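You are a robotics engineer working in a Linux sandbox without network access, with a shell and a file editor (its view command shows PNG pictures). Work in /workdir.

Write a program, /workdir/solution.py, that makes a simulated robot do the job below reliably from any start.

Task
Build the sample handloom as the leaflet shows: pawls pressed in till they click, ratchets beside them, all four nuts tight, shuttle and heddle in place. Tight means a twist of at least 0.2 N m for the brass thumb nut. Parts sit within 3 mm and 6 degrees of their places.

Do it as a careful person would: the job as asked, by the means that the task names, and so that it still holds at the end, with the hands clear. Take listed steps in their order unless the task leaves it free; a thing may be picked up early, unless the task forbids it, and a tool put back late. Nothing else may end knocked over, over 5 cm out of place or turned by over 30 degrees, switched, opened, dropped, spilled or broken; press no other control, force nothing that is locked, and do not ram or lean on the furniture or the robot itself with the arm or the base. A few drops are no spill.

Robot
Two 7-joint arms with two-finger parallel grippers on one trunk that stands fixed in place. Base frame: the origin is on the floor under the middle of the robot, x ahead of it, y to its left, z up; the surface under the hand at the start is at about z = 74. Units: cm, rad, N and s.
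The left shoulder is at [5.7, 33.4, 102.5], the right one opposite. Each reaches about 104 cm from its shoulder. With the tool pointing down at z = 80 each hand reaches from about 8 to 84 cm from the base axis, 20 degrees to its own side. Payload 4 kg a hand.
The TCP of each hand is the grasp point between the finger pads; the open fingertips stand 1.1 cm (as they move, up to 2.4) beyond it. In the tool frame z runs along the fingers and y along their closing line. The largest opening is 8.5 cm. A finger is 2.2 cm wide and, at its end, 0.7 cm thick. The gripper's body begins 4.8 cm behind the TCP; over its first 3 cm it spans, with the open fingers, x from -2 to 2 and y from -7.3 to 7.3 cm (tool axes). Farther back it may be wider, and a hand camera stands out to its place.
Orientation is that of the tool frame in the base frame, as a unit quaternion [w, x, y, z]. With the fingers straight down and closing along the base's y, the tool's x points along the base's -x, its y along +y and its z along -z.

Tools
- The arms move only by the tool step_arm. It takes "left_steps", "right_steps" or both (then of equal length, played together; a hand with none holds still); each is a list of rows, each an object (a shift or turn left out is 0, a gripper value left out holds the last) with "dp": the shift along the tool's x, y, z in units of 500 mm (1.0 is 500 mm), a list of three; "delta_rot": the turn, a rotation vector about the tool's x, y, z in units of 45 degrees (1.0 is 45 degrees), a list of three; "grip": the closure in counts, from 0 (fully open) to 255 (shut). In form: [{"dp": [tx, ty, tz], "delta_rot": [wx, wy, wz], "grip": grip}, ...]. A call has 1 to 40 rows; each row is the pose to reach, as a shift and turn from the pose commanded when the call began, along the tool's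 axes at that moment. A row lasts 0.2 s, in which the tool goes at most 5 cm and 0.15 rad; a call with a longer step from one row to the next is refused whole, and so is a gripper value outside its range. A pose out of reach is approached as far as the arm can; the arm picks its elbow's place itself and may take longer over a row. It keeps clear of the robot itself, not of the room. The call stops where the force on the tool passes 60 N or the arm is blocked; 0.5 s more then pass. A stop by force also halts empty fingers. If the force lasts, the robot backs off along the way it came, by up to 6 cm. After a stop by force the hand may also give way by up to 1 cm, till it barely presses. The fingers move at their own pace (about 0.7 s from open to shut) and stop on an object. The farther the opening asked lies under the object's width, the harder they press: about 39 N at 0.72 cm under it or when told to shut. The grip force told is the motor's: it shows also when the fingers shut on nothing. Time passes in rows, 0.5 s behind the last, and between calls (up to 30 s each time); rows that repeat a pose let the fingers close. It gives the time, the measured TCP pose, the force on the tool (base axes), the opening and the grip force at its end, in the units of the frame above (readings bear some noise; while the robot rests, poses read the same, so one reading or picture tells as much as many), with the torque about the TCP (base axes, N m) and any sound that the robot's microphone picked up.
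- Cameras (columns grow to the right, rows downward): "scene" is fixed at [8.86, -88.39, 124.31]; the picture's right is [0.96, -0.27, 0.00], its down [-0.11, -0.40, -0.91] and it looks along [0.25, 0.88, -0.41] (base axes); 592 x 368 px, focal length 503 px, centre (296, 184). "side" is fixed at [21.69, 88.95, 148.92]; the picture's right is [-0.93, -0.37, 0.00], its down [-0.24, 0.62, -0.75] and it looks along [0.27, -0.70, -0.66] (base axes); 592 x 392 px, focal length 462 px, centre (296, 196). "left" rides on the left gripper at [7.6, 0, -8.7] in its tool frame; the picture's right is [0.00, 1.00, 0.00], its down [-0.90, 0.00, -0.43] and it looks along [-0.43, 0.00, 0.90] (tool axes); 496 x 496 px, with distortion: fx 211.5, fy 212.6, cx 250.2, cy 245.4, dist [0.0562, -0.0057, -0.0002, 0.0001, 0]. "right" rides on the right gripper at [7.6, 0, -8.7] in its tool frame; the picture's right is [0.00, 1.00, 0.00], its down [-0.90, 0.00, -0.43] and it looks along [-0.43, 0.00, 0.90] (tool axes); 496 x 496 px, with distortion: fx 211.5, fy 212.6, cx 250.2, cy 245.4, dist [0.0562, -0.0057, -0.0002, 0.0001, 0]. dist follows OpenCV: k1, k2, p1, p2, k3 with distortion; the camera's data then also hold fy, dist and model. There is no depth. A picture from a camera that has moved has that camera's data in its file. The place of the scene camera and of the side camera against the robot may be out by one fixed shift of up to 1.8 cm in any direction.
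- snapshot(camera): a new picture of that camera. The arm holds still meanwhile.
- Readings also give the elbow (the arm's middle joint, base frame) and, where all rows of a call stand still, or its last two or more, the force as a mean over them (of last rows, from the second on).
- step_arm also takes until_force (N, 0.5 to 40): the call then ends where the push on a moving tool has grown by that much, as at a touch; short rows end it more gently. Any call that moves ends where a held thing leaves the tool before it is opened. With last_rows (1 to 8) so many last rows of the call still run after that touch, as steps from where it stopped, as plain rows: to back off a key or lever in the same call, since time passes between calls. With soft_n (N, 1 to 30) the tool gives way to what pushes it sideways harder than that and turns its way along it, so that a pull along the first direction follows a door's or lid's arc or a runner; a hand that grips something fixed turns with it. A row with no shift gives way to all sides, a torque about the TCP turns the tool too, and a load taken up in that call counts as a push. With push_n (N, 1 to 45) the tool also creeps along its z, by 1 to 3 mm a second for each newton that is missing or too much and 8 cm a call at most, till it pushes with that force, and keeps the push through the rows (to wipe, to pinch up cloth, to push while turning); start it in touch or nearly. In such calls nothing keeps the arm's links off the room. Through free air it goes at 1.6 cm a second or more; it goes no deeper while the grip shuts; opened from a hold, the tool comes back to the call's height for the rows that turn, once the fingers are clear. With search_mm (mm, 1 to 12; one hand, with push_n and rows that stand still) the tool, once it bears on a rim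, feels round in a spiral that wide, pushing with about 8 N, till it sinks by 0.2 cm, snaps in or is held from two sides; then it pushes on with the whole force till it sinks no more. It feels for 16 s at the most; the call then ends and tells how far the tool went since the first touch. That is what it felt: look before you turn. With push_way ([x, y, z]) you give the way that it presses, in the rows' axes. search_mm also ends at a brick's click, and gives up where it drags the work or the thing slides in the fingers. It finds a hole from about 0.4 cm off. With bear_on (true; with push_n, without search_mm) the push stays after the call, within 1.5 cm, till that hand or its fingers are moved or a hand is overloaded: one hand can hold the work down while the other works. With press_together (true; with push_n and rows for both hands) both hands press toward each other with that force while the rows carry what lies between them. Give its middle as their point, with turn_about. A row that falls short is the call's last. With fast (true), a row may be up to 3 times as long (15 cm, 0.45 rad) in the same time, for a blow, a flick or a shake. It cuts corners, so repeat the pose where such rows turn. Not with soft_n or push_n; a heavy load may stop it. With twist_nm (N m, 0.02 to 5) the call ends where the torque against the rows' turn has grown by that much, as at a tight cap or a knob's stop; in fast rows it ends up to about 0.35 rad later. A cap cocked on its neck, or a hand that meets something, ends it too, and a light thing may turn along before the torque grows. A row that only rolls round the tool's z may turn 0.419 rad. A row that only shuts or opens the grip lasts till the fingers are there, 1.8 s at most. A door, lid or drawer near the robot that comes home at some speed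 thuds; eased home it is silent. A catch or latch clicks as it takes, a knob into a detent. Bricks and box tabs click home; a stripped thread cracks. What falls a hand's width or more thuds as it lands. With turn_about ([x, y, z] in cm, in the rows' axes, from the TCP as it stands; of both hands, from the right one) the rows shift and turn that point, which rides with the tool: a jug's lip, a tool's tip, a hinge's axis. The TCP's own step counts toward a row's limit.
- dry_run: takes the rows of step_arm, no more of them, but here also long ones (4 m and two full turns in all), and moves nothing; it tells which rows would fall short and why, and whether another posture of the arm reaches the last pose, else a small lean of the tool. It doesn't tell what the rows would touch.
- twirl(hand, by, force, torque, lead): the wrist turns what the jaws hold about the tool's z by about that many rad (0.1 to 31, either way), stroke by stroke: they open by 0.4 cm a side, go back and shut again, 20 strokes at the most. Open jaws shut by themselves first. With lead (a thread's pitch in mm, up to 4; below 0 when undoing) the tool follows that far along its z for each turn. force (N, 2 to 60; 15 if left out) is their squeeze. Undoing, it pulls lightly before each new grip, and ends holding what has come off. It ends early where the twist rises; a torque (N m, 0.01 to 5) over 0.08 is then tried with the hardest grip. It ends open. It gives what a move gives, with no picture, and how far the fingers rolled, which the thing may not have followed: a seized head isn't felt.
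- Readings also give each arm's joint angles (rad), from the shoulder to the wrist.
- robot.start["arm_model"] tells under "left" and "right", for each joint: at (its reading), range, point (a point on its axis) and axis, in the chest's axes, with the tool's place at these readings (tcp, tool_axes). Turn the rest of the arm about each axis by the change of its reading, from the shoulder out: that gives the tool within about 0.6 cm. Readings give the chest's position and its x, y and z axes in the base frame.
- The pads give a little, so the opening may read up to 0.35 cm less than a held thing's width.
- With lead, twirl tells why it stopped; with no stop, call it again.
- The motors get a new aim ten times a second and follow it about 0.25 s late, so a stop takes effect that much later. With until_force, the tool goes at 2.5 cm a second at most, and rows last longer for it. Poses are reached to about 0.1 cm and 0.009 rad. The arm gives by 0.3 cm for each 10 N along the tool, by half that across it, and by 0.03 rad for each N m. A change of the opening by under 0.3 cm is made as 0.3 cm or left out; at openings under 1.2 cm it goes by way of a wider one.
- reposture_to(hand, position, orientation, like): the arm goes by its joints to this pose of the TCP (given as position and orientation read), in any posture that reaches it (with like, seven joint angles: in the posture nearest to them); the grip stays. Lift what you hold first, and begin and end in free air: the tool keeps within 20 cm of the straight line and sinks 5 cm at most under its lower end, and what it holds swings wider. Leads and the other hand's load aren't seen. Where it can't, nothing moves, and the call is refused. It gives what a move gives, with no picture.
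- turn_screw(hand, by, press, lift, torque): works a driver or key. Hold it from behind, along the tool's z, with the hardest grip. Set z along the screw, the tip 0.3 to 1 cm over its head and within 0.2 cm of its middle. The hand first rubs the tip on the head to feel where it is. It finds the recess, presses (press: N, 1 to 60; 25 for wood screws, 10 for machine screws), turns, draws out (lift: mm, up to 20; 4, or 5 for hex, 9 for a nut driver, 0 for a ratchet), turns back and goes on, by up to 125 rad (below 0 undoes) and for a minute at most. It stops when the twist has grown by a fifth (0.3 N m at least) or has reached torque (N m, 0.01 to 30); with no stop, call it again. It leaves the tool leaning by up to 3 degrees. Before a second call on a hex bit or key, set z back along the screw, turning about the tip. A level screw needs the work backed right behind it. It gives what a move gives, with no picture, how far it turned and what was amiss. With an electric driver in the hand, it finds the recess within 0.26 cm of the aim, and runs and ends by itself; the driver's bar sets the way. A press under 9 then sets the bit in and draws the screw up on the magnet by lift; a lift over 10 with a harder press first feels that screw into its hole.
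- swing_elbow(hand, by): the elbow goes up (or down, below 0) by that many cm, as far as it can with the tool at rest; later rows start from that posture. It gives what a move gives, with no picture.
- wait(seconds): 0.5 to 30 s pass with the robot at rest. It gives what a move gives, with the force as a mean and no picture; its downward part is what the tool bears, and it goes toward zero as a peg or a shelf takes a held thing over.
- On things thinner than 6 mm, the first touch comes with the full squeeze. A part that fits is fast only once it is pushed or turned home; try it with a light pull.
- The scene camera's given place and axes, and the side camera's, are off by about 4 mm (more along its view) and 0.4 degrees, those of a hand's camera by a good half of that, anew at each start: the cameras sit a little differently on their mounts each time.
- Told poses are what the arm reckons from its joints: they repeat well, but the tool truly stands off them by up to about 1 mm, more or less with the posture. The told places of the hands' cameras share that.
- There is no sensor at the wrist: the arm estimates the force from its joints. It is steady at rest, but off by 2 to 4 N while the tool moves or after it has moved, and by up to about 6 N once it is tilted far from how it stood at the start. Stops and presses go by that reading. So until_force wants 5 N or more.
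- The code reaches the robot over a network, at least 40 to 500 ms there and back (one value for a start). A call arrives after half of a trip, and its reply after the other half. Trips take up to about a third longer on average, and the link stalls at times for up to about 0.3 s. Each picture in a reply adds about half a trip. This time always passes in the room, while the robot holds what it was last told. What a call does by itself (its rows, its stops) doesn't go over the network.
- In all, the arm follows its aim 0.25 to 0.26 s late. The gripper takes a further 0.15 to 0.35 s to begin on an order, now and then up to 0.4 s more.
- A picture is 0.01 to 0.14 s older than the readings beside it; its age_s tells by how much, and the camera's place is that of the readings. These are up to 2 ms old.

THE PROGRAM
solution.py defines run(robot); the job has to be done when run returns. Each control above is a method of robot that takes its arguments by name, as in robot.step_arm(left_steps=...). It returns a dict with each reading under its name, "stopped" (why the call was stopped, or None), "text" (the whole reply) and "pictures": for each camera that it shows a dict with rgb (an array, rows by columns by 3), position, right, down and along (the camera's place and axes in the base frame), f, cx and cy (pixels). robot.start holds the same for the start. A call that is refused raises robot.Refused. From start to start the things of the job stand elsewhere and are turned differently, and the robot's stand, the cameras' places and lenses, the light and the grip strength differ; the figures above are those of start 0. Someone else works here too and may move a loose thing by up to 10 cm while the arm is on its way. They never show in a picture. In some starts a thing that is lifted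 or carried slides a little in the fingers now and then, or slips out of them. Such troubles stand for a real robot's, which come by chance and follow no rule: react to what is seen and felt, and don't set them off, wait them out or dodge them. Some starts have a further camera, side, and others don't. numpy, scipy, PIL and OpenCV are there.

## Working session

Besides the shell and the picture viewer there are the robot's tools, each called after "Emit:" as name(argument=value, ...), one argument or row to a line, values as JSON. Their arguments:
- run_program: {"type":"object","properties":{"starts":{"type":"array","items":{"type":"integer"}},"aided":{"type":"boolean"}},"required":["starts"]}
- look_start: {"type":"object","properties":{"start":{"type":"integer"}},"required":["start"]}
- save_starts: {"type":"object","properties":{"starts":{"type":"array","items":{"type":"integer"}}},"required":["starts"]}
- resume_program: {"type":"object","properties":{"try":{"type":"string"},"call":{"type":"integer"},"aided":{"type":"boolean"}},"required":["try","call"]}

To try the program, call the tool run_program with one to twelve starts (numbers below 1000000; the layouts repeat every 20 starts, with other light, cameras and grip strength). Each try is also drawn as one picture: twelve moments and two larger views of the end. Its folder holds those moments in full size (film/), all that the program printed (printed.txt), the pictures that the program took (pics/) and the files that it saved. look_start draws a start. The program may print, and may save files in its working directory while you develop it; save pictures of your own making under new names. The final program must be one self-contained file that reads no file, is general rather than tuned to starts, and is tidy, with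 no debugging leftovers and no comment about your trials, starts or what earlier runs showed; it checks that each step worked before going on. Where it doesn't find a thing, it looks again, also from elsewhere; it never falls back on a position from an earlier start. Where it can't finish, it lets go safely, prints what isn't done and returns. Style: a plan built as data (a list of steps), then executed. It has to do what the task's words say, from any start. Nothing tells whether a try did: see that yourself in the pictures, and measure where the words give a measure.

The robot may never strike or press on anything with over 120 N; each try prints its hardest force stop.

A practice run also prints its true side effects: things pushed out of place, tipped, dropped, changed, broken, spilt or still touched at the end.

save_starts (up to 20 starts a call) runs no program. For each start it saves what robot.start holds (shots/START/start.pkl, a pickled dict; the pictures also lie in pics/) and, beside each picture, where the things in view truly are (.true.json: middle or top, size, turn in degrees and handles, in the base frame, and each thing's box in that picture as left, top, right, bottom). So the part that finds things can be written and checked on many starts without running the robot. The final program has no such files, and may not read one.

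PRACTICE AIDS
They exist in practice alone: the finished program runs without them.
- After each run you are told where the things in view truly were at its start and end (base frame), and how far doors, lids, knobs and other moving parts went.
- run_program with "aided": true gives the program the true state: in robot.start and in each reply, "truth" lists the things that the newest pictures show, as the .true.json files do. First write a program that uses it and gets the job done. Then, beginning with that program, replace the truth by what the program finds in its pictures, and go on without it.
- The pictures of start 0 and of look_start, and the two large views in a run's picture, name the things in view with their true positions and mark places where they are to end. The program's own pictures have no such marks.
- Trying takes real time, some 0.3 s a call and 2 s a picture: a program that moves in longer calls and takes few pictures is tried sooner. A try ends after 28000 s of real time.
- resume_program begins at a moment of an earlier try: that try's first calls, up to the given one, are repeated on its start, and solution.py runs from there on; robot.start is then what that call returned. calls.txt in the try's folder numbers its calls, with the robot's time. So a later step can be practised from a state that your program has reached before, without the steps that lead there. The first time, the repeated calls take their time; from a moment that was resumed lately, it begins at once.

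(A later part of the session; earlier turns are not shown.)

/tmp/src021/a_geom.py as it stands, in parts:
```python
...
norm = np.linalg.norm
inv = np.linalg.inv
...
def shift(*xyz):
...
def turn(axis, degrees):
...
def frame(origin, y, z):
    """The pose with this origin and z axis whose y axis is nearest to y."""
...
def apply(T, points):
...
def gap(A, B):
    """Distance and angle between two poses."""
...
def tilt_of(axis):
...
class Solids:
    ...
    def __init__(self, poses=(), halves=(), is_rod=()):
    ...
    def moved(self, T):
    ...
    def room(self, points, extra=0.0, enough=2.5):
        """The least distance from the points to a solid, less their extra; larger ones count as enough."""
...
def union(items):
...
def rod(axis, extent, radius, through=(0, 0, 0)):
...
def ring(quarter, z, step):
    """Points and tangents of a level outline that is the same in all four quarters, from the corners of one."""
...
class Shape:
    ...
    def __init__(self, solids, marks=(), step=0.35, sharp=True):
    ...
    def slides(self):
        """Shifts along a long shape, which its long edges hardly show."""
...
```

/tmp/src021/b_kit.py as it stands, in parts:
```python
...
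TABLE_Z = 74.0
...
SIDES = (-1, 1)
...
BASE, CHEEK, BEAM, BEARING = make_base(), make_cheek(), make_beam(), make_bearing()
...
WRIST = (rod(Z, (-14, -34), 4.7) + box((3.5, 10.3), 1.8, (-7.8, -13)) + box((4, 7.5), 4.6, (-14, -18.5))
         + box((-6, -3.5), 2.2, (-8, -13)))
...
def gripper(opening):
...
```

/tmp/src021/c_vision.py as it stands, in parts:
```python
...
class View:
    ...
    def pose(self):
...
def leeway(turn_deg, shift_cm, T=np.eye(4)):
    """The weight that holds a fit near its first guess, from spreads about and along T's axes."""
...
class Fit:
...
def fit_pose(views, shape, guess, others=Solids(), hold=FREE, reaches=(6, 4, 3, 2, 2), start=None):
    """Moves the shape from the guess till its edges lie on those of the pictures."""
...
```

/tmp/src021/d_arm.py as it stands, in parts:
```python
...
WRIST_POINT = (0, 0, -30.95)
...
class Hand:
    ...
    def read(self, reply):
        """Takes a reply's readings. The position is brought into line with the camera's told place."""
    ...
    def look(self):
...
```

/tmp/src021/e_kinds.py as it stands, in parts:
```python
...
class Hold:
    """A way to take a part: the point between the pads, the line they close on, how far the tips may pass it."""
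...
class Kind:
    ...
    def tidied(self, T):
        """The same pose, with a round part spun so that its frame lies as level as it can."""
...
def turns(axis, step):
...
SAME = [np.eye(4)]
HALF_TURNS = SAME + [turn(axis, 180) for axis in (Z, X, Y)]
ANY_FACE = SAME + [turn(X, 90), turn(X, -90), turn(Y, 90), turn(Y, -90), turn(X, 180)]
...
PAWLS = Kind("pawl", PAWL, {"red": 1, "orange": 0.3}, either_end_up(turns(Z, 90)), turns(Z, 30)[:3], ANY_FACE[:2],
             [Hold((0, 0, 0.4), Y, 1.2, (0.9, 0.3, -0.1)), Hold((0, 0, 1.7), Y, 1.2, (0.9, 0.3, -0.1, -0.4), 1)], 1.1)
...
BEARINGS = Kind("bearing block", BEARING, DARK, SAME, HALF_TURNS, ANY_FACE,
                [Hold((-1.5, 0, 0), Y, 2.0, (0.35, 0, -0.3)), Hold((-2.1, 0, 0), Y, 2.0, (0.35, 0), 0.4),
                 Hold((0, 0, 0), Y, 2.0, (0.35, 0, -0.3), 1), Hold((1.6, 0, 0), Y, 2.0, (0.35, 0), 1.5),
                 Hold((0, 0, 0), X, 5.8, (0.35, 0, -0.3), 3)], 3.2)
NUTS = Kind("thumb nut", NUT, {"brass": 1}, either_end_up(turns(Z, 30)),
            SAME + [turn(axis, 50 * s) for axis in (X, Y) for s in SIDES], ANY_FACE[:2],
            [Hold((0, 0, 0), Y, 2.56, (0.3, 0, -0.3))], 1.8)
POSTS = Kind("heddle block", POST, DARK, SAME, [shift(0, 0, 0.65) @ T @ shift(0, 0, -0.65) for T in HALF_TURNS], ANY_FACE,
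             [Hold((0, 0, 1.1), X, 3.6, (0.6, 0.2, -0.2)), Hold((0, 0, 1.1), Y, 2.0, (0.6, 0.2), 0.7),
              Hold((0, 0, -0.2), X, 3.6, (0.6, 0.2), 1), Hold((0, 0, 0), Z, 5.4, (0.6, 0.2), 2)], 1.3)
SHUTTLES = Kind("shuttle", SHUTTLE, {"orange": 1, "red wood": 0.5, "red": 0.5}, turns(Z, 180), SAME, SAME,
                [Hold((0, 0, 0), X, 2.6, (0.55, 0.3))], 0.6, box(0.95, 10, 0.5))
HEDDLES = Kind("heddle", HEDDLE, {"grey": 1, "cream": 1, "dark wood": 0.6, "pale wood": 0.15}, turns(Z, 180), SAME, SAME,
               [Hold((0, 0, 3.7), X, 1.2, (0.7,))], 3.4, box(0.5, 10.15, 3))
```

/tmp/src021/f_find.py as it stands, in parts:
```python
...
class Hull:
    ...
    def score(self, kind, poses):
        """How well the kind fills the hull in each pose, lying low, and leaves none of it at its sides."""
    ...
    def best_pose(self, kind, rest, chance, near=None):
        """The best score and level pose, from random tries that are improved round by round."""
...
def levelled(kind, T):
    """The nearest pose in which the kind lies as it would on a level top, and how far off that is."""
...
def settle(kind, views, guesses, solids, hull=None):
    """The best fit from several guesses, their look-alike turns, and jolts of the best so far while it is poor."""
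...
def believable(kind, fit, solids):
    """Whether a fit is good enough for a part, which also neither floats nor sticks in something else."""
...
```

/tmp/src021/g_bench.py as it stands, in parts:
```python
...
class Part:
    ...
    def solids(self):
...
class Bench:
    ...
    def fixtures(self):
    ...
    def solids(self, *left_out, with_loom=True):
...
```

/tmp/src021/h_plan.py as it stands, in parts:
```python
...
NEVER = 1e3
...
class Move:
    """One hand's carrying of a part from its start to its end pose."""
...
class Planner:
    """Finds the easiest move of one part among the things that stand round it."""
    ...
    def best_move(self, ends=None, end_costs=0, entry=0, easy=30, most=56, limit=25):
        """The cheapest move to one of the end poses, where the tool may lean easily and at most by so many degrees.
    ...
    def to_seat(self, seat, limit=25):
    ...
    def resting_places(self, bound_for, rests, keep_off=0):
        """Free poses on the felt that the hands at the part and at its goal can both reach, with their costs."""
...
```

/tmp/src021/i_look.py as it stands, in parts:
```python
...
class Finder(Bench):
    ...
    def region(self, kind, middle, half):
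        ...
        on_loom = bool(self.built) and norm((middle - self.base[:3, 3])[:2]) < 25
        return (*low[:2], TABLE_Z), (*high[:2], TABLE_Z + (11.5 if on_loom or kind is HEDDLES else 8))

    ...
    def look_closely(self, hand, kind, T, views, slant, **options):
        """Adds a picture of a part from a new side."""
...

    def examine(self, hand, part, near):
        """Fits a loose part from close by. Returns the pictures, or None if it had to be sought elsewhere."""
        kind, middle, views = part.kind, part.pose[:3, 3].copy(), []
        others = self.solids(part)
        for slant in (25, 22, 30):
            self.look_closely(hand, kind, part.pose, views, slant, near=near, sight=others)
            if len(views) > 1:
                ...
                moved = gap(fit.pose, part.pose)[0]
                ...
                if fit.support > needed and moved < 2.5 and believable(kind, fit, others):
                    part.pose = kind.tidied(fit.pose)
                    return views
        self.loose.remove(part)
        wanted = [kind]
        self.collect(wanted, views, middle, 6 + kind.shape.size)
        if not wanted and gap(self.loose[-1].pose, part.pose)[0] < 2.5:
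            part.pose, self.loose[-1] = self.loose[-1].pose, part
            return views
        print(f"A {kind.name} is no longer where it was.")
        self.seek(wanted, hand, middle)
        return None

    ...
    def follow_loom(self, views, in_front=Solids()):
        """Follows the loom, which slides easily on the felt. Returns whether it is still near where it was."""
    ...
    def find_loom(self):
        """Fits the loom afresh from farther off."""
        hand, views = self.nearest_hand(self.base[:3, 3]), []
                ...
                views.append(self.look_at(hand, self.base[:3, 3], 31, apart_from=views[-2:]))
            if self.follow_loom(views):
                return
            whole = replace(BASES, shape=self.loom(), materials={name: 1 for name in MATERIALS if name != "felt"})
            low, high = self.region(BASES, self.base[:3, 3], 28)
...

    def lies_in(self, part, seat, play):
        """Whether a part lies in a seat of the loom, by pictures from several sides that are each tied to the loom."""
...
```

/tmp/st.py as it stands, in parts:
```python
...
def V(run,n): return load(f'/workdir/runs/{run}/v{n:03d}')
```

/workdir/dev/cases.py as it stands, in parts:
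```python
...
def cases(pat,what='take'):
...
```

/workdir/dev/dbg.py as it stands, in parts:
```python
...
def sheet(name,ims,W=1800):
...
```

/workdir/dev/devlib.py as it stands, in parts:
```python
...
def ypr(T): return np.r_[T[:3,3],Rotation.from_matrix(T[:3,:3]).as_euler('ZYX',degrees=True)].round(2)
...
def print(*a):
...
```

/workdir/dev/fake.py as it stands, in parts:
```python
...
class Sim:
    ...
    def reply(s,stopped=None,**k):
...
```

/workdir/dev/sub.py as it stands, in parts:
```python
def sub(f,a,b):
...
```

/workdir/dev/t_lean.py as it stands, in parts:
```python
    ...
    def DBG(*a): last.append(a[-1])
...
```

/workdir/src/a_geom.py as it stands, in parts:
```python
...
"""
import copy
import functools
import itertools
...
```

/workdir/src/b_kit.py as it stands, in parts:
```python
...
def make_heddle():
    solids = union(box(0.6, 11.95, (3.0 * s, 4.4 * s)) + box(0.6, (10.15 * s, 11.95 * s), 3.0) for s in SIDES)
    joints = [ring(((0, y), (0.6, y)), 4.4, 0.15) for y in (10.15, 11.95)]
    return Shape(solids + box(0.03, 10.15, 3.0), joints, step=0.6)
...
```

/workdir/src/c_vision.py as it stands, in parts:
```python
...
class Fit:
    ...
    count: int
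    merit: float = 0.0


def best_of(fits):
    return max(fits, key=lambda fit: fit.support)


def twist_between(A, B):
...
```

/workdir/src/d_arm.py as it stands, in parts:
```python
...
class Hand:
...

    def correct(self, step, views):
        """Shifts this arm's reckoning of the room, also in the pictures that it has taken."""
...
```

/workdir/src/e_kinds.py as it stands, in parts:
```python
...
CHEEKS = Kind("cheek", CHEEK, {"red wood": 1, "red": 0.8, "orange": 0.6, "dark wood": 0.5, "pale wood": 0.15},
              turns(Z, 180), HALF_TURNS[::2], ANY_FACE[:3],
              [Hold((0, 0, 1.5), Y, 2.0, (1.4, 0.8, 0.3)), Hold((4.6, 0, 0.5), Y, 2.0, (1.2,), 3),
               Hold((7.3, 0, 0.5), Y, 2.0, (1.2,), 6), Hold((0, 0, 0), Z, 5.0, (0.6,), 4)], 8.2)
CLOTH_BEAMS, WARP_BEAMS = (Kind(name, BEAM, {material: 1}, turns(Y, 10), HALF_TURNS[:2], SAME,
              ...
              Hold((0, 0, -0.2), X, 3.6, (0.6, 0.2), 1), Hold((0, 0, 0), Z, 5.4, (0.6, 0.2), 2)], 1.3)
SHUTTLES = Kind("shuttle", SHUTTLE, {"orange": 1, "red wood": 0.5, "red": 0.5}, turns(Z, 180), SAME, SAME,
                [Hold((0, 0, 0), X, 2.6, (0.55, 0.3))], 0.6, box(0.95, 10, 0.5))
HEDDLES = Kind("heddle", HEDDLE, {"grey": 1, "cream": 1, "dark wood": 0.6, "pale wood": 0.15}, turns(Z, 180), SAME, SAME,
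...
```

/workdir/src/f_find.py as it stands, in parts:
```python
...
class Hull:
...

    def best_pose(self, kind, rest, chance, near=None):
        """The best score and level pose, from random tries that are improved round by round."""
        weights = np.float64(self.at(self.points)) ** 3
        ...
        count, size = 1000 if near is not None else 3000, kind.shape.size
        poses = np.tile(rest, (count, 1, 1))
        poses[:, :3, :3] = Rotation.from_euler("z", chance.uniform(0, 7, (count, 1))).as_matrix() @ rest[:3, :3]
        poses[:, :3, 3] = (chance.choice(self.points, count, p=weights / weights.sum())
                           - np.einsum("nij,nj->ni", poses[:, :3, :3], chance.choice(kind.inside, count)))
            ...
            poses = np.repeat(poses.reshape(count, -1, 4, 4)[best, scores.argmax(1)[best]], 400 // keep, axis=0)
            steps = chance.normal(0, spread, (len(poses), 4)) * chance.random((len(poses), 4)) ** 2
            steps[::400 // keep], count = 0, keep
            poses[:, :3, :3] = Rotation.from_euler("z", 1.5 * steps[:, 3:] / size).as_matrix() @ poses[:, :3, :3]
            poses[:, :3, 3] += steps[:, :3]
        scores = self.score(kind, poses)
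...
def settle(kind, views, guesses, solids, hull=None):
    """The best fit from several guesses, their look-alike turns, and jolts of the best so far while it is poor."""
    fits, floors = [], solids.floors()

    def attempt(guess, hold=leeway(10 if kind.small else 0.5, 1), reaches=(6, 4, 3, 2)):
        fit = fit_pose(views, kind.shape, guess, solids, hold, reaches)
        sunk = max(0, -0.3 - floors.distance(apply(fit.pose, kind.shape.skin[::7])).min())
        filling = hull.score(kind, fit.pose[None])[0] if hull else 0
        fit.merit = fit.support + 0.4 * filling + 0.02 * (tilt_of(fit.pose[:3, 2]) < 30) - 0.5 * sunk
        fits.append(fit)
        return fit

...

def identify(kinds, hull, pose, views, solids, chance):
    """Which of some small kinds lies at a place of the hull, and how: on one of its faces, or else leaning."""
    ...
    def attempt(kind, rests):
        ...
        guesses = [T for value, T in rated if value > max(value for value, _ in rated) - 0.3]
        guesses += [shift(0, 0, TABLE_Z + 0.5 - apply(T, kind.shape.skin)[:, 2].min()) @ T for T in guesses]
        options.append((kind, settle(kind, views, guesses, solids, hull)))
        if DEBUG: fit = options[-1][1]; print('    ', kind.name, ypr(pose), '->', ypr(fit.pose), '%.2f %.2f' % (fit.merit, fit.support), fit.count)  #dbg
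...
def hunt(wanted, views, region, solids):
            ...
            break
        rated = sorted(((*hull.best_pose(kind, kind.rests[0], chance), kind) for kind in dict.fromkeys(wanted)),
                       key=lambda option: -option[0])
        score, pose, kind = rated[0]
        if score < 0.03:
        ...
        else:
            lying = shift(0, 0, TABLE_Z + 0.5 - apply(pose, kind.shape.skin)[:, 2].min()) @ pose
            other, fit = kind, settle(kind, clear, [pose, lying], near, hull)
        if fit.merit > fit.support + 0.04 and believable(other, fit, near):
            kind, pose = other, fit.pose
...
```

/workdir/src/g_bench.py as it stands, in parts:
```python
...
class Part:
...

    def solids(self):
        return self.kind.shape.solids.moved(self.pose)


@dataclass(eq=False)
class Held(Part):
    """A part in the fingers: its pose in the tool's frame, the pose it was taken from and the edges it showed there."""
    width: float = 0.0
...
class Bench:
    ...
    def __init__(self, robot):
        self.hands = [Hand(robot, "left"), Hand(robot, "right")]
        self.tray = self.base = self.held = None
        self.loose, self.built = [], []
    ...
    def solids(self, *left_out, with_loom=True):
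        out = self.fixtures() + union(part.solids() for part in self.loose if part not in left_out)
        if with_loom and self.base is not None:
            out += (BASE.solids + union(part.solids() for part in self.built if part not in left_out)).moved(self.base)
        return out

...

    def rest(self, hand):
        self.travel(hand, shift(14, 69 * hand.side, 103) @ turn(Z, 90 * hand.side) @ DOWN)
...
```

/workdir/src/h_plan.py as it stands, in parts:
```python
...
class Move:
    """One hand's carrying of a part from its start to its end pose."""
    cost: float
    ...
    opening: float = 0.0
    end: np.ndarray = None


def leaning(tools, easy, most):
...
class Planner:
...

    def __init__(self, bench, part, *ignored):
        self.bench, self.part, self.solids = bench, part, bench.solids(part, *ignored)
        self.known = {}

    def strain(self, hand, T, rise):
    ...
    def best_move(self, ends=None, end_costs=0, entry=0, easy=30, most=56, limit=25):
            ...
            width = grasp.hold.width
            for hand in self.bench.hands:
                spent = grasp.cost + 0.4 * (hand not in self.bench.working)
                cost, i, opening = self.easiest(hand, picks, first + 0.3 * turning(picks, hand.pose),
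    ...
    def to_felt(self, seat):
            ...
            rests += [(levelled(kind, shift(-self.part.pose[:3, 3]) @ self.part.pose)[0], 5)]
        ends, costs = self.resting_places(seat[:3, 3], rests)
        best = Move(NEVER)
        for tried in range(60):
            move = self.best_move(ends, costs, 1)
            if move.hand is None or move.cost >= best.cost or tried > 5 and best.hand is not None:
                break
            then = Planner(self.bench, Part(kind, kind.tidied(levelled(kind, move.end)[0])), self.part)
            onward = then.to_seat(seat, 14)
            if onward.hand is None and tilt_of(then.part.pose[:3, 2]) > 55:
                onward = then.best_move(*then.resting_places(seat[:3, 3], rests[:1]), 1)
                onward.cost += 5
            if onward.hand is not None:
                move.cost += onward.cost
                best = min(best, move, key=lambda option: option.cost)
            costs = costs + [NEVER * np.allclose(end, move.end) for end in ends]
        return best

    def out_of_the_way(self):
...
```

View /workdir/v/a.png

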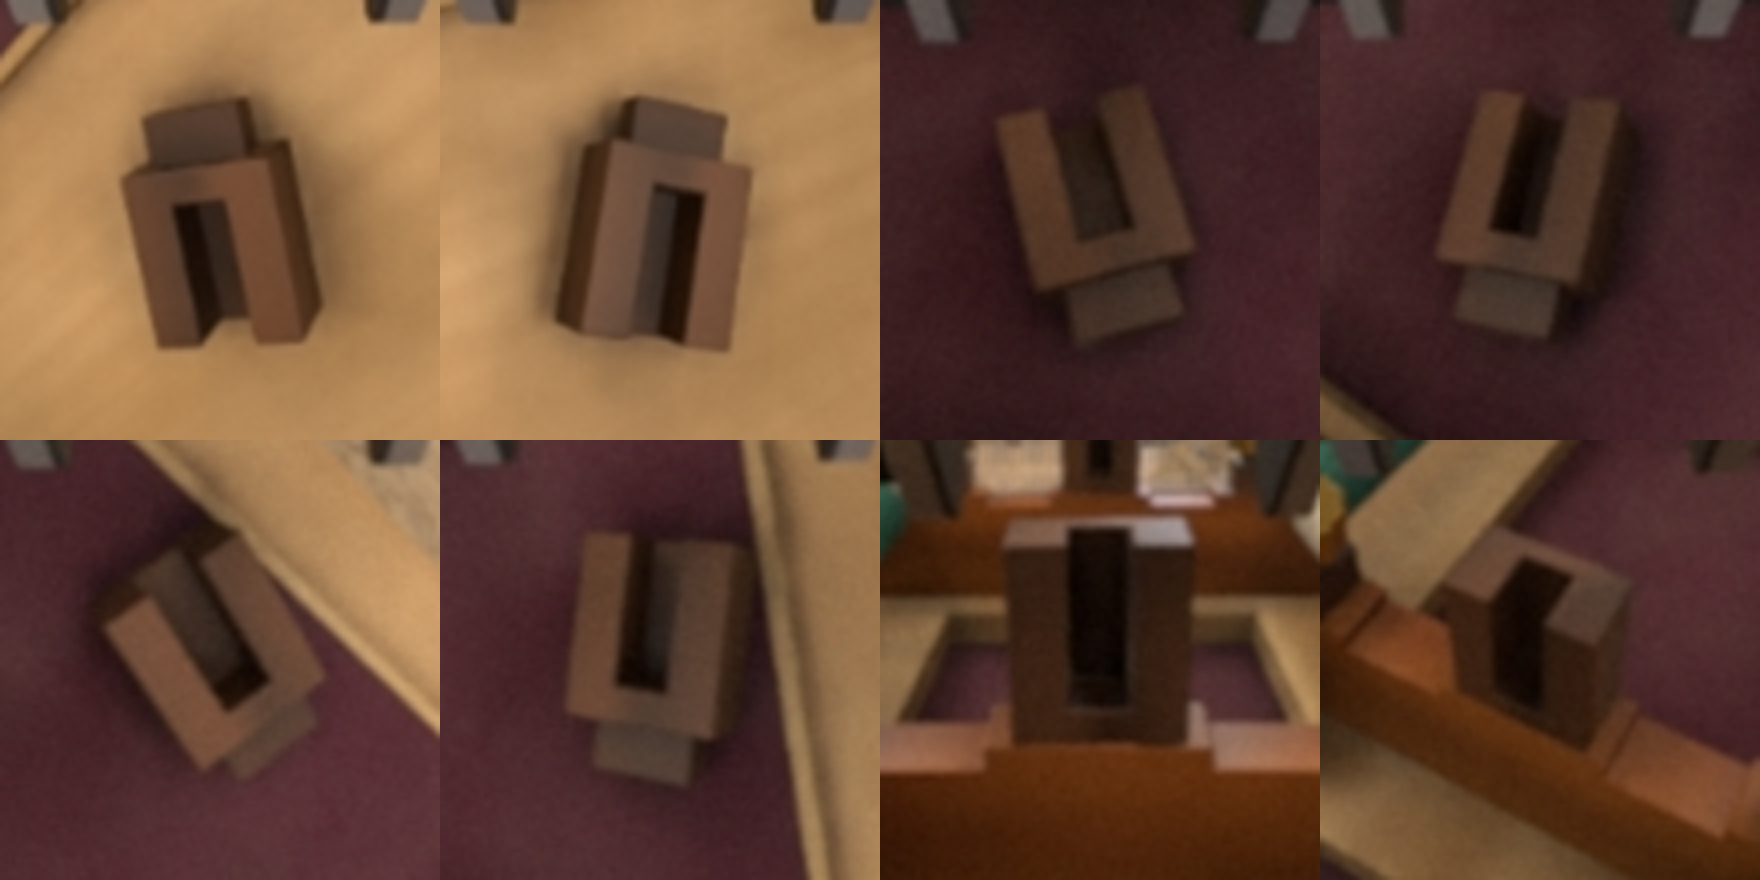

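```bash
cd /workdir && cat > /tmp/a.py <<'E'
exec(open('/workdir/dev/cases.py').read())
R='021_start61';ims=[]
for n in (56,57,58,59,60,91):
    v=V(R,n);ims.append(raw(v,1.0))
print([t for t in v.d['truth'] if 'cheek' in t['name']])
sheet('a',ims,1500)
E
python3 /tmp/a.py; cat dev/t_survey.py dev/t_lean.py; grep -B6 -A3 "heddle slipped" runs/*/log.txt | cut -c1-220; python3 - <<'E'
import glob,re
for f in sorted(glob.glob('/workdir/runs/0[12]*/log.txt')):
    L=open(f).read().split('\n')
    for i,l in enumerate(L):
        if 'slipped' in l:
            j=max(k for k in range(i) if L[k].startswith('  ref'))
            c0=int(re.search(r'c(\d+)',L[j+1]).group(1))
            print(f.split('/')[-2],l[:50],'|ref call',c0,'|',[re.sub(r'step_arm|\| the comm.*','',x.strip())[:90] for x in L[j:i] if '!c' in x][-1:])
E
```

```text
[{'name': 'loom cheek', 'centre': [44.8, 8.5, 78.9], 'size': [2.0, 24.4, 5.0], 'yaw': -91.0, 'tilt': 0, 'foot_top_z': [76.4, 81.4]}, {'name': 'loom cheek', 'centre': [46.8, 17.0, 75.8], 'size': [2.0, 24.4, 5.0], 'yaw': -10.0, 'tilt': 90, 'foot_top_z': [74.8, 76.8]}]
exec(open('/workdir/dev/cases.py').read());exec(open('/workdir/dev/gt.py').read())
def survey_views(R):
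    f=f'/workdir/runs/{R}/log.txt';f=f if os.path.exists(f) else f'/workdir/runs/{R}/printed.txt'
    b=state(R,0);out={};vs=[];H={h.name:h for h in b.hands}
    for l in open(f):
        if l.startswith('    [v'): vs.append(int(l[6:9]))
        if l.startswith('calibrated'):
            n=l.split()[1];k=vs[-1];out[n]=[V(R,i) for i in range(k-3,k+1+len(SWEEPS[n]))]
            for i,v in enumerate(out[n]):
                v.mount=H[n].mount
                if i<4: v.told[:3,3]+=H[n].bias
            if n=='left': break
    b.base=b.tray.copy();b.loose=[];return b,out
def judge(kind,T,G):
    g=min([g for g in G if g[1] is kind.shape],key=lambda g:gap(g[2],T)[0]);d=gap(g[2],T)[0];a=min(gap(g[2]@t,T)[1] for t in kind.twins)
    good=(d<0.7 or kind is NUTS and d>4) and (kind is NUTS and d>4 or ((a<4 or kind is NUTS and a<9) if g[3]<3 else min(abs(tilt_of(T[:3,2]*s)-g[3]) for s in ((1,-1) if kind is NUTS else (1,)))<6))
    return '' if good else '!%s %.2f/%.0f t%.0f~%d '%(kind.name[:9],d,a,tilt_of(T[:3,2]),g[3])
if __name__=='__main__' and 'lib' not in globals():
  DEBUG='-v' in sys.argv;only=[a for a in sys.argv[2:] if a!='-v']
  for d in sorted(_g.glob('/workdir/runs/'+sys.argv[1])):
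    R=d.split('/')[-1];k=int(R.split('start')[1])%20;b,VS=survey_views(R);G=gt(k);o=[];t0=time.process_time()
    def DBG(*a): global last;last.append(a[-1])
    for hand in b.hands[::-1]:
        for wanted in map(list,GROUPS[hand.name]):
            if only and not any(x in wanted[0].name for x in only): continue
            n=len(b.loose);last=[];b.collect(wanted,VS[hand.name],apply(b.tray,(0,30*hand.side,0)),np.array((30,28,0)))
            o.append(' '.join(judge(p.kind,p.pose,G)+('%.2f'%s)[1:] for p,s in zip(b.loose[n:],last))+''.join(' MISSING '+w.name for w in wanted))
    print(R,' | '.join(o),'%.0fs'%(time.process_time()-t0),flush=True)
exec(open('/workdir/dev/cases.py').read());DEBUG='-v' in sys.argv
R='020_start42';T=pose_of([74.34,44.45,76.98,179.2,0.74,45.5])
for a,z in ((177,179),(180,183),(193,195),(196,198),(199,202),(203,205),(210,212),(213,216),(217,219),(224,226),(227,230),(231,233),(251,253)):
    b=state(R,15);b.loose=[p for p in b.loose if p.kind is not POSTS];n=len(b.loose);t0=time.process_time();last=[]
    def DBG(*a): last.append(a[-1])
    b.collect([POSTS],[V(R,i) for i in range(a,z+1)],T[:3,3],9 if z-a<3 else 17)
    print(a,z,[(np.round(gap(p.pose,T),1),ypr(p.pose)) for p in b.loose[n:]],np.round(last,2),'%.0fs'%(time.process_time()-t0),flush=True)
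runs/020_start57/log.txt-    [v233 c773]
runs/020_start57/log.txt-  take left [59.54 30.55 79.01 -89.84 -0.01 -0.01] by [0.01 0.05 0 0.01 0 0] 0.65 0.46 118
runs/020_start57/log.txt-  held 1.22 [-0.04 -0.01 -0.01 -0.07 -0.24 -0.24] [0.2 0 2.7]
runs/020_start57/log.txt-  ref
runs/020_start57/log.txt-    [v234 c777]
runs/020_start57/log.txt-    !c778 step_arm time_s: 2034.1 | stopped in row 3 (left hand): the held thing left the tool; the commanded pose is now the measured one
runs/020_start57/log.txt:heddle: a heddle slipped out of the left hand
runs/020_start57/log.txt-    [v235 c781]
runs/020_start57/log.txt-    [v236 c783]
runs/020_start57/log.txt-    [v237 c785]Traceback (most recent call last):
  File "<stdin>", line 6, in <module>
ValueError: max() iterable argument is empty
```

View /workdir/v/a.png

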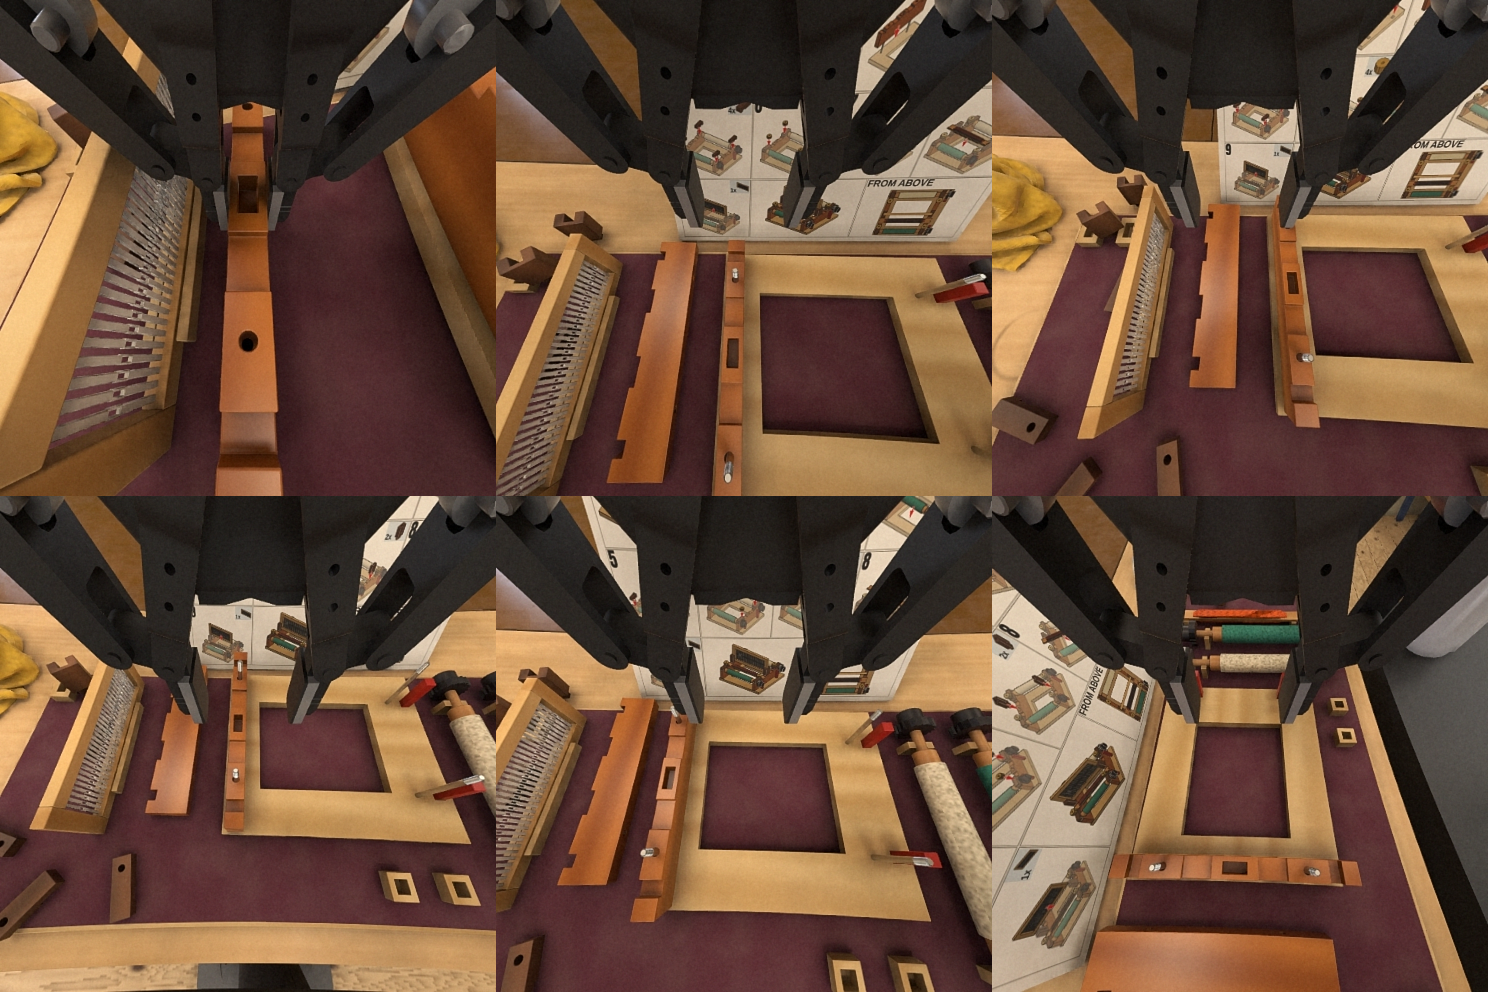

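```bash
cd /workdir && cat dev/sub.py
cat > /tmp/p.py <<'E'
exec(open('/workdir/dev/sub.py').read())
sub('a_geom','import copy\n','import contextlib\nimport copy\n')
# ---- kinds
sub('e_kinds','''Hold((7.3, 0, 0.5), Y, 2.0, (1.2,), 6), Hold((0, 0, 0), Z, 5.0, (0.6,), 4)], 8.2)''',
'''Hold((7.3, 0, 0.5), Y, 2.0, (1.2,), 6), Hold((7.3, 0, 0), Z, 5.0, (0.6, 0.2), 4)], 8.2)''')
sub('e_kinds','turns(Z, 180), HALF_TURNS[::2], ANY_FACE[:3],','turns(Z, 180), HALF_TURNS[::2], ANY_FACE[:2],')
sub('e_kinds','''turns(Z, 180), SAME, SAME,
               [Hold((0, 0, 3.7), X, 1.2, (0.7,))], 3.4''','''HALF_TURNS, SAME, ANY_FACE[:4:3],
               [Hold((0, 0, 3.7), X, 1.2, (0.7,)), Hold((0, 6.5, 3.7), Z, 1.4, (-0.2,), 4)], 3.4''')
sub('b_kit','''joints = [ring(((0, y), (0.6, y)), 4.4, 0.15) for y in (10.15, 11.95)]''','''joints = [ring(((0, y), (0.6, y)), 4.4 * s, 0.15) for y in (10.15, 11.95) for s in SIDES]''')
# ---- finding
sub('f_find','''    def best_pose(self, kind, rest, chance, near=None):
        """The best score and level pose, from random tries that are improved round by round."""''',
'''    def best_pose(self, kind, rest, chance, near=None, tilting=False):
        """The best score and pose, level unless it may be tilting, from random tries that are improved round by round."""''')
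sub('f_find','''        poses = np.tile(rest, (count, 1, 1))
        poses[:, :3, :3] = Rotation.from_euler("z", chance.uniform(0, 7, (count, 1))).as_matrix() @ rest[:3, :3]
''','''        poses, axes = np.tile(rest, (count, 1, 1)), np.array([tilting, tilting, 1])
        angles = np.c_[chance.normal(0, 0.3, (count, 2)), chance.uniform(0, 7, count)]
        poses[:, :3, :3] = Rotation.from_euler("xyz", angles * axes).as_matrix() @ rest[:3, :3]
''')
sub('f_find','''            steps = chance.normal(0, spread, (len(poses), 4)) * chance.random((len(poses), 4)) ** 2
            steps[::400 // keep], count = 0, keep
            poses[:, :3, :3] = Rotation.from_euler("z", 1.5 * steps[:, 3:] / size).as_matrix() @ poses[:, :3, :3]
''','''            steps = chance.normal(0, spread, (len(poses), 6)) * chance.random((len(poses), 6)) ** 2
            steps[::400 // keep], count = 0, keep
            poses[:, :3, :3] = Rotation.from_rotvec(1.5 * steps[:, 3:] * axes / size).as_matrix() @ poses[:, :3, :3]
''')
sub('f_find','''        filling = hull.score(kind, fit.pose[None])[0] if hull else 0
        fit.merit = fit.support + 0.4 * filling + 0.02 * (tilt_of(fit.pose[:3, 2]) < 30) - 0.5 * sunk
''','''        filling = hull.score(kind, fit.pose[None])[0] if hull else 0
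        fit.merit = fit.support + 0.35 * np.log(fit.count + 20) + 0.4 * filling - 0.5 * sunk
        fit.merit += 0.02 * (tilt_of(fit.pose[:3, 2]) < 30)
''')
sub('f_find','''    """The best fit from several guesses, their look-alike turns, and jolts of the best so far while it is poor."""''',
'''    """The best fit from several guesses, their look-alike turns, and jolts of the best so far while it is poor.

    Of two fits that are borne out equally well, the one that accounts for more edges is the better.
    """''')
sub('f_find','''        rated = sorted(((*hull.best_pose(kind, kind.rests[0], chance), kind) for kind in dict.fromkeys(wanted)),
                       key=lambda option: -option[0])
''','''        rated = sorted(((*hull.best_pose(kind, rest, chance), kind) for kind in dict.fromkeys(wanted)
                        for rest in (kind.rests[:1] if kind.small else kind.rests)), key=lambda option: -option[0])
''')
sub('f_find','''            lying = shift(0, 0, TABLE_Z + 0.5 - apply(pose, kind.shape.skin)[:, 2].min()) @ pose
            other, fit = kind, settle(kind, clear, [pose, lying], near, hull)
        if fit.merit > fit.support + 0.04 and believable(other, fit, near):''',
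'''            other, fit = kind, fit_long(kind, hull, [option[1] for option in rated], clear, near, chance)
        if hull.score(other, fit.pose[None])[0] > 0.06 and believable(other, fit, near):''')
sub('f_find','''        guesses += [shift(0, 0, TABLE_Z + 0.5 - apply(T, kind.shape.skin)[:, 2].min()) @ T for T in guesses]
        options.append((kind, settle(kind, views, guesses, solids, hull)))''','''        options.append((kind, settle(kind, views, with_lowest(kind, guesses), solids, hull)))''')
sub('f_find','''def identify(kinds''','''def with_lowest(kind, guesses):
    """The guesses, and each of them let down to the table."""
    return guesses + [shift(0, 0, TABLE_Z + 0.5 - apply(T, kind.shape.skin)[:, 2].min()) @ T for T in guesses]


def fit_long(kind, hull, guesses, views, solids, chance):
    """How a long part lies in the hull: level as in one of the guesses, or else aslant on other things."""
    fit = settle(kind, views, with_lowest(kind, guesses), solids, hull)
    if fit.support > 0.58 or kind.shape is BASE:
        return fit
    aslant = [hull.best_pose(kind, rest, chance, tilting=True)[1] for rest in kind.rests * 3]
    return settle(kind, views, [fit.pose] + aslant, solids, hull)


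def identify(kinds''')
# ---- arm
sub('d_arm','''    def correct(self, step, views):''','''    def solids(self):
        """The hand and the forearm as they stand."""
        wrist, elbow = apply(self.pose, WRIST_POINT), np.array(self.reply[self.name + "_elbow"])
        forearm = rod(Z, (0, norm(elbow - wrist)), 6).moved(frame(wrist, self.pose[:3, 2], elbow - wrist))
        return (gripper(self.opening) + WRIST).moved(self.pose) + forearm

    def correct(self, step, views):''')
# ---- bench
sub('g_bench','''self.tray = self.base = self.held = None''','''self.tray = self.base = self.held = self.waiting = None''')
sub('g_bench','''        out = self.fixtures() + union(part.solids() for part in self.loose if part not in left_out)
''','''        out = self.fixtures() + union(part.solids() for part in self.loose if part not in left_out)
        if self.waiting:
            out += self.waiting.solids()
''')
sub('g_bench','''    def rest(self, hand):''','''    @contextlib.contextmanager
    def standing_by(self, other):
        """The working hand waits with its part, which counts as a loose one, while the other hand moves round it."""
        hand, held = self.hand, self.held
        part = Part(held.kind, hand.pose @ held.pose)
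        self.loose.append(part)
        self.waiting, self.held, self.working = hand, None, [other]
        try:
            yield part
        finally:
            self.loose.remove(part)
            self.waiting, self.held, self.working = None, held, [hand]

    def rest(self, hand):''')
# ---- planner
sub('h_plan','''    """One hand's carrying of a part from its start to its end pose."""''','''    """One hand's carrying of a part from its start to its end pose, where a taker may have it from the hand."""''')
sub('h_plan','''    end: np.ndarray = None
''','''    end: np.ndarray = None
    taker: Hand = None
''')
sub('h_plan','''    def __init__(self, bench, part, *ignored):
        self.bench, self.part, self.solids = bench, part, bench.solids(part, *ignored)
        self.known = {}
''','''    def __init__(self, bench, part, *ignored, hands=None):
        self.bench, self.part, self.solids = bench, part, bench.solids(part, *ignored)
        self.hands, self.known = hands or bench.hands, {}
''')
sub('h_plan','''            for hand in self.bench.hands:
                spent''','''            for hand in self.hands:
                spent''')
sub('h_plan','''        ends, costs = self.resting_places(seat[:3, 3], rests)
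        best = Move(NEVER)
        for tried in range(60):
            move = self.best_move(ends, costs, 1)
            if move.hand is None or move.cost >= best.cost or tried > 5 and best.hand is not None:
                break
            then = Planner(self.bench, Part(kind, kind.tidied(levelled(kind, move.end)[0])), self.part)
            onward = then.to_seat(seat, 14)
            if onward.hand is None and tilt_of(then.part.pose[:3, 2]) > 55:
                onward = then.best_move(*then.resting_places(seat[:3, 3], rests[:1]), 1)
                onward.cost += 5
            if onward.hand is not None:
                move.cost += onward.cost
                best = min(best, move, key=lambda option: option.cost)
            costs = costs + [NEVER * np.allclose(end, move.end) for end in ends]
        return best
''','''
        def go_on(move):
            then = Planner(self.bench, Part(kind, kind.tidied(levelled(kind, move.end)[0])), self.part)
            onward = then.to_seat(seat, 14)
            if onward.hand is None and tilt_of(then.part.pose[:3, 2]) > 55:
                onward = then.best_move(*then.resting_places(seat[:3, 3], rests[:1]), 1)
                onward.cost += 5
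            return onward

        return self.first_of_two(*self.resting_places(seat[:3, 3], rests), go_on)

    def to_other_hand(self, seat):
        """A move that holds a long part out, half righted, so that the other hand can take it to its seat."""
        kind, options = self.part.kind, []
        offers = [shift(x, 0, 92) @ around @ turn(kind.shape.long_axis, 45) for x in (38, 47) for around in turns(Z, 22)]
        for giver, taker in itertools.permutations(self.hands):
            def go_on(move):
                then = Planner(self.bench, Part(kind, move.end), self.part, hands=[taker])
                then.solids += (gripper(move.grasp.hold.width) + WRIST).moved(move.end @ move.grasp.tool)
                return then.to_seat(seat, 14)

            ends = np.array([T for T in offers if T[1, 2] * taker.side > 0.5])
            move = Planner(self.bench, self.part, hands=[giver]).first_of_two(ends, 2 * abs(ends[:, 0, 2]), go_on)
            options.append(replace(move, taker=taker))
        return min(options, key=lambda option: option.cost)

    def first_of_two(self, ends, costs, go_on):
        """The move to one of the end poses that is cheapest together with the move that has to follow it."""
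        best = Move(NEVER)
        for tried in range(60):
            move = self.best_move(ends, costs, 1)
            if move.hand is None or move.cost >= best.cost or tried > 5 and best.hand is not None:
                break
            onward = go_on(move)
            if onward.hand is not None:
                move.cost += onward.cost
                best = min(best, move, key=lambda option: option.cost)
            costs = costs + [NEVER * np.allclose(end, move.end) for end in ends]
        return best
''')
# ---- finder
sub('i_look','''        return (*low[:2], TABLE_Z), (*high[:2], TABLE_Z + (11.5 if on_loom or kind is HEDDLES else 8))''',
'''        return (*low[:2], TABLE_Z), (*high[:2], TABLE_Z + 8 + 3.5 * (kind is HEDDLES) + on_loom * (3.5 if kind.small else 6))''')
sub('i_look','''    def examine(self, hand, part, near):
        """Fits a loose part from close by. Returns the pictures, or None if it had to be sought elsewhere."""
        kind, middle, views = part.kind, part.pose[:3, 3].copy(), []
        others = self.solids(part)
''','''    def measure(self, hand, part, near, views):
        """Fits a loose part from pictures taken close by. Returns whether it is about where it was."""
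        kind, middle, others = part.kind, part.pose[:3, 3], self.solids(part)
''')
sub('i_look','''                    part.pose = kind.tidied(fit.pose)
                    return views
        self.loose.remove(part)
''','''                    part.pose = kind.tidied(fit.pose)
                    return True
        return False

    def examine(self, hand, part, near):
        """Measures a loose part. Returns the pictures, or None if it had to be sought elsewhere."""
        kind, middle, views = part.kind, part.pose[:3, 3].copy(), []
        if self.measure(hand, part, near, views):
            return views
        self.loose.remove(part)
''')
sub('i_look','''        """Fits the loom afresh from farther off."""''','''        """Fits the loom afresh from farther off. Returns the pictures."""''')
sub('i_look','''            if self.follow_loom(views):
                return
            whole''','''            if self.follow_loom(views):
                return views
            whole''')
sub('i_look','''            if self.follow_loom(views):
                return
        raise''','''            if self.follow_loom(views):
                return views
        raise''')
s=open('/workdir/src/i_look.py').read()
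s=s[:s.index('    def lies_in(')]+'''    def shown_in(self, part, seat, play, tied):
        """Whether pictures that are tied to the loom show a part in a seat, and the right way round."""
        kind, others = part.kind, self.solids(part).moved(inv(self.base))
        turned = [turn(Z, 180)] if kind in (POSTS, BEARINGS) else []
        fit = max((fit_pose(tied, kind.shape, seat @ change, others, leeway(3, 0.2), (5, 4, 3, 2, 2))
                   for change in SAME + kind.shape.slides() + turned), key=Fit.worth)
        if part in self.loose:
            part.pose = kind.tidied(self.base @ fit.pose)
        distance, angle = gap(seat, fit.pose)
        DBG('  confirm', kind.name, ypr(fit.pose @ inv(seat))[3:], fit.pose[:3, 3] - seat[:3, 3], fit.support, fit.count)  #dbg
        return fit.support > 0.47 and distance < play and angle < {NUTS: 180, SHUTTLES: 8}.get(kind, 3.7)

    def lies_in(self, part, seat, play, views=None):
        """Whether a part lies in a seat of the loom, by pictures from several sides."""
        hand, tied = self.hand, []
        views = views or [hand.look()]
        for slant in (38, 30, 42, None):
            if self.follow_loom(views[-1:]):
                tied.append(views[-1].moved(inv(self.base)))
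            if len(tied) > 1 and self.shown_in(part, seat, play, tied):
                return True
            if slant:
                self.look_closely(hand, part.kind, self.base @ seat, views, slant, sight=self.solids(part))
        return False

    def audit(self):
        """Finds the loom afresh, and counts each part as loose again that has been knocked out of its seat."""
        views = self.find_loom()
        tied = [view.moved(inv(self.base)) for view in views]
        for part in self.built[::-1]:
            lifted = apply(shift(0, 0, 1) @ part.pose, part.kind.shape.skin)
            if part.kind in (PAWLS, NUTS) or union(other.solids() for other in self.built if other is not part).room(lifted) < -0.3:
                continue
            if not (self.shown_in(part, part.pose, 0.3, tied) or self.lies_in(part, part.pose, 0.3, views[-1:])):
                print(f"A {part.kind.name} has come out of its place.")
                self.built.remove(part)
                self.loose.append(Part(part.kind, self.base @ part.pose, handled=True))
'''
open('/workdir/src/i_look.py','w').write(s)
sub('c_vision','''    merit: float = 0.0

''','''    merit: float = 0.0

    def worth(self):
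        """Of two fits that are borne out equally well, the one that accounts for more edges is the better."""
        return self.support + 0.35 * np.log(self.count + 20)

''')
sub('f_find','''        fit.merit = fit.support + 0.35 * np.log(fit.count + 20) + 0.4 * filling - 0.5 * sunk
        fit.merit += 0.02 * (tilt_of(fit.pose[:3, 2]) < 30)
''','''        fit.merit = fit.worth() + 0.4 * filling + 0.02 * (tilt_of(fit.pose[:3, 2]) < 30) - 0.5 * sunk
''')
sub('f_find','''while it is poor.

    Of two fits that are borne out equally well, the one that accounts for more edges is the better.
    """''','''while it is poor."""''')
E
python3 /tmp/p.py; export OMP_NUM_THREADS=1; nproc; (python3 dev/t_survey.py '021*' > /tmp/o1.txt 2>&1 & python3 dev/t_survey.py '020*' > /tmp/o2.txt 2>&1 & python3 dev/t_lean.py > /tmp/o3.txt 2>&1 & wait); cat /tmp/o[123].txt
```

```text
def sub(f,a,b):
    f='/workdir/src/'+f+('' if f.endswith('.py') else '.py');s=open(f).read(); assert s.count(a)==1,(f,s.count(a),a); open(f,'w').write(s.replace(a,b))
1
021_start61 .70 | .67 | .81 | .74 !pawl 0.16/5 t0~0 .70 | .77 .72 .55 !thumb nut 0.38/0 t0~46 .54 | .69 | .83 .82 | .80 .82 .77 .74 .76 .74 23s
021_start64 .70 | .72 | .83 | .74 !pawl 0.16/7 t0~0 .70 | .80 .82 .58 .83 | .66 | .78 .75 | .80 .81 .80 .76 .82 .73 20s
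021_start67 .67 | .68 | .80 | .74 .71 | .67 .67 .72 .75 | .57 | .76 .73 | .76 .72 .74 .76 .77 .66 22s
021_start68 .57 | .61 | .69 | .64 .67 | .62 .74 .67 .67 | .72 | .82 .80 | .77 .76 .74 .78 .74 .80 21s
021_start69 .68 | .57 | .80 | .70 .69 | .76 .85 .85 .86 | .78 | .82 .79 | .85 .76 .80 .78 .76 !heddle bl 6.01/173 t156~0 .55 50s
021_start72 .68 | .59 | .77 | .70 !pawl 0.30/4 t0~0 .63 | .77 .81 .83 .71 | .68 | .82 .81 | .79 .75 .81 .69 .74 .76 19s
021_start73 .69 | .65 | .77 | .72 .72 | .87 .84 .82 .80 | .68 | .81 .79 | .83 .73 .85 .79 .81 .84 16s
021_start75 .66 | .68 | .76 | .84 .76 | .90 .79 .75 .78 | .65 | .81 .79 | .79 .79 .73 .80 .79 .80 16s
021_start78 .64 | .59 | .67 | !pawl 0.23/5 t0~0 .68 .62 | .77 .81 .73 .78 | .68 | .80 .81 | .82 .82 .82 .83 .73 .80 23s
020_start42 .68 | .67 | .61 | .76 .80 | .73 .76 .49 .75 | .72 | .83 .81 | .82 .83 .84 .79 .74 .82 20s
020_start43 .66 | .66 | .76 | !pawl 0.12/6 t0~0 .66 .67 | .76 .75 .67 .54 | .72 | .86 .86 | .81 .81 .83 .82 .80 .86 22s
020_start45 .63 | .65 | .74 | !pawl 0.33/6 t0~0 .73 .73 | .84 .73 .64 .87 | .69 | .78 .79 | .81 .83 .79 .80 .73 .79 18s
020_start51  MISSING cloth beam | .64 | .83 | .68 !pawl 0.21/9 t0~0 .65 | .87 .86 .87 .81 | .77 | .83 .82 | .78 .80 .85 .85 .84 .75 29s
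020_start54 .72 | .71 | .77 | .74 .77 | .78 .78 .72 .77 | .76 | .87 .87 | .76 .83 .80 .85 .83 .81 17s
020_start56 .72 | .74 | .83 | .79 .77 | .88 .87 .91 !thumb nut 0.38/18 t12~43 .67 | .74 | .84 .84 | .85 .85 .84 .84 !heddle bl 0.20/169 t0~0 .50 .81 27s
020_start57 .64 | .55 | .72 | .69 .60 | .79 .72 .69 .59 | .69 | .72 .74 | .73 .84 .78 .77 .70 .68 26s
020_start59 .70 | .65 | .83 | .75 !pawl 0.16/6 t0~0 .69 | .75 .74 .78 .81 | .66 | .73 .63 | .70 .66 .71 .76 .69 .64 19s
020_start66 .59 | .60 | .71 | .63 .62 | .79 .71 .78 .72 | .65 | .70 .76 | .80 .72 .74 .72 .68 .82 25s
177 179 [(array([0. , 0.7]), array([ 74.33,  44.46,  77.02, 179.05,   0.56,  46.11]))] [0.79] 2s
180 183 [(array([0. , 0.6]), array([ 74.32,  44.48,  77.  , 179.28,   0.11,  45.46]))] [0.77] 2s
193 195 [(array([0., 1.]), array([ 74.35,  44.45,  76.98, 179.3 ,   1.03,  44.6 ]))] [0.74] 2s
196 198 [(array([0. , 1.8]), array([ 74.35,  44.47,  77.  , 179.98,   0.34,  43.91]))] [0.78] 2s
199 202 [(array([0. , 0.7]), array([ 74.34,  44.49,  76.96, 179.2 ,   0.57,  44.83]))] [0.78] 2s
203 205 [(array([0.1, 0.8]), array([ 74.31,  44.46,  76.93, 179.64,   0.53,  44.84]))] [0.8] 2s
210 212 [(array([0.1, 4.9]), array([ 74.35,  44.46,  76.9 , 179.35,  -0.  ,  50.35]))] [0.64] 2s
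213 216 [(array([0., 2.]), array([ 74.32,  44.47,  77.  , 178.  ,   1.56,  46.79]))] [0.71] 3s
217 219 [(array([0. , 0.3]), array([ 74.3 ,  44.44,  76.99, 179.45,   0.64,  45.72]))] [0.75] 2s
224 226 [(array([0. , 1.2]), array([ 74.31,  44.46,  76.96, 179.77,  -0.32,  45.19]))] [0.76] 2s
227 230 [(array([0.1, 1.2]), array([ 74.32,  44.5 ,  76.96, 179.5 ,   0.35,  44.43]))] [0.79] 2s
231 233 [(array([0. , 0.4]), array([ 74.31,  44.44,  76.96, 179.32,   0.48,  45.23]))] [0.77] 2s
251 253 [(array([0.1, 0.6]), array([ 74.33,  44.5 ,  76.95, 179.26,   0.46,  45.01]))] [0.76] 2s
```

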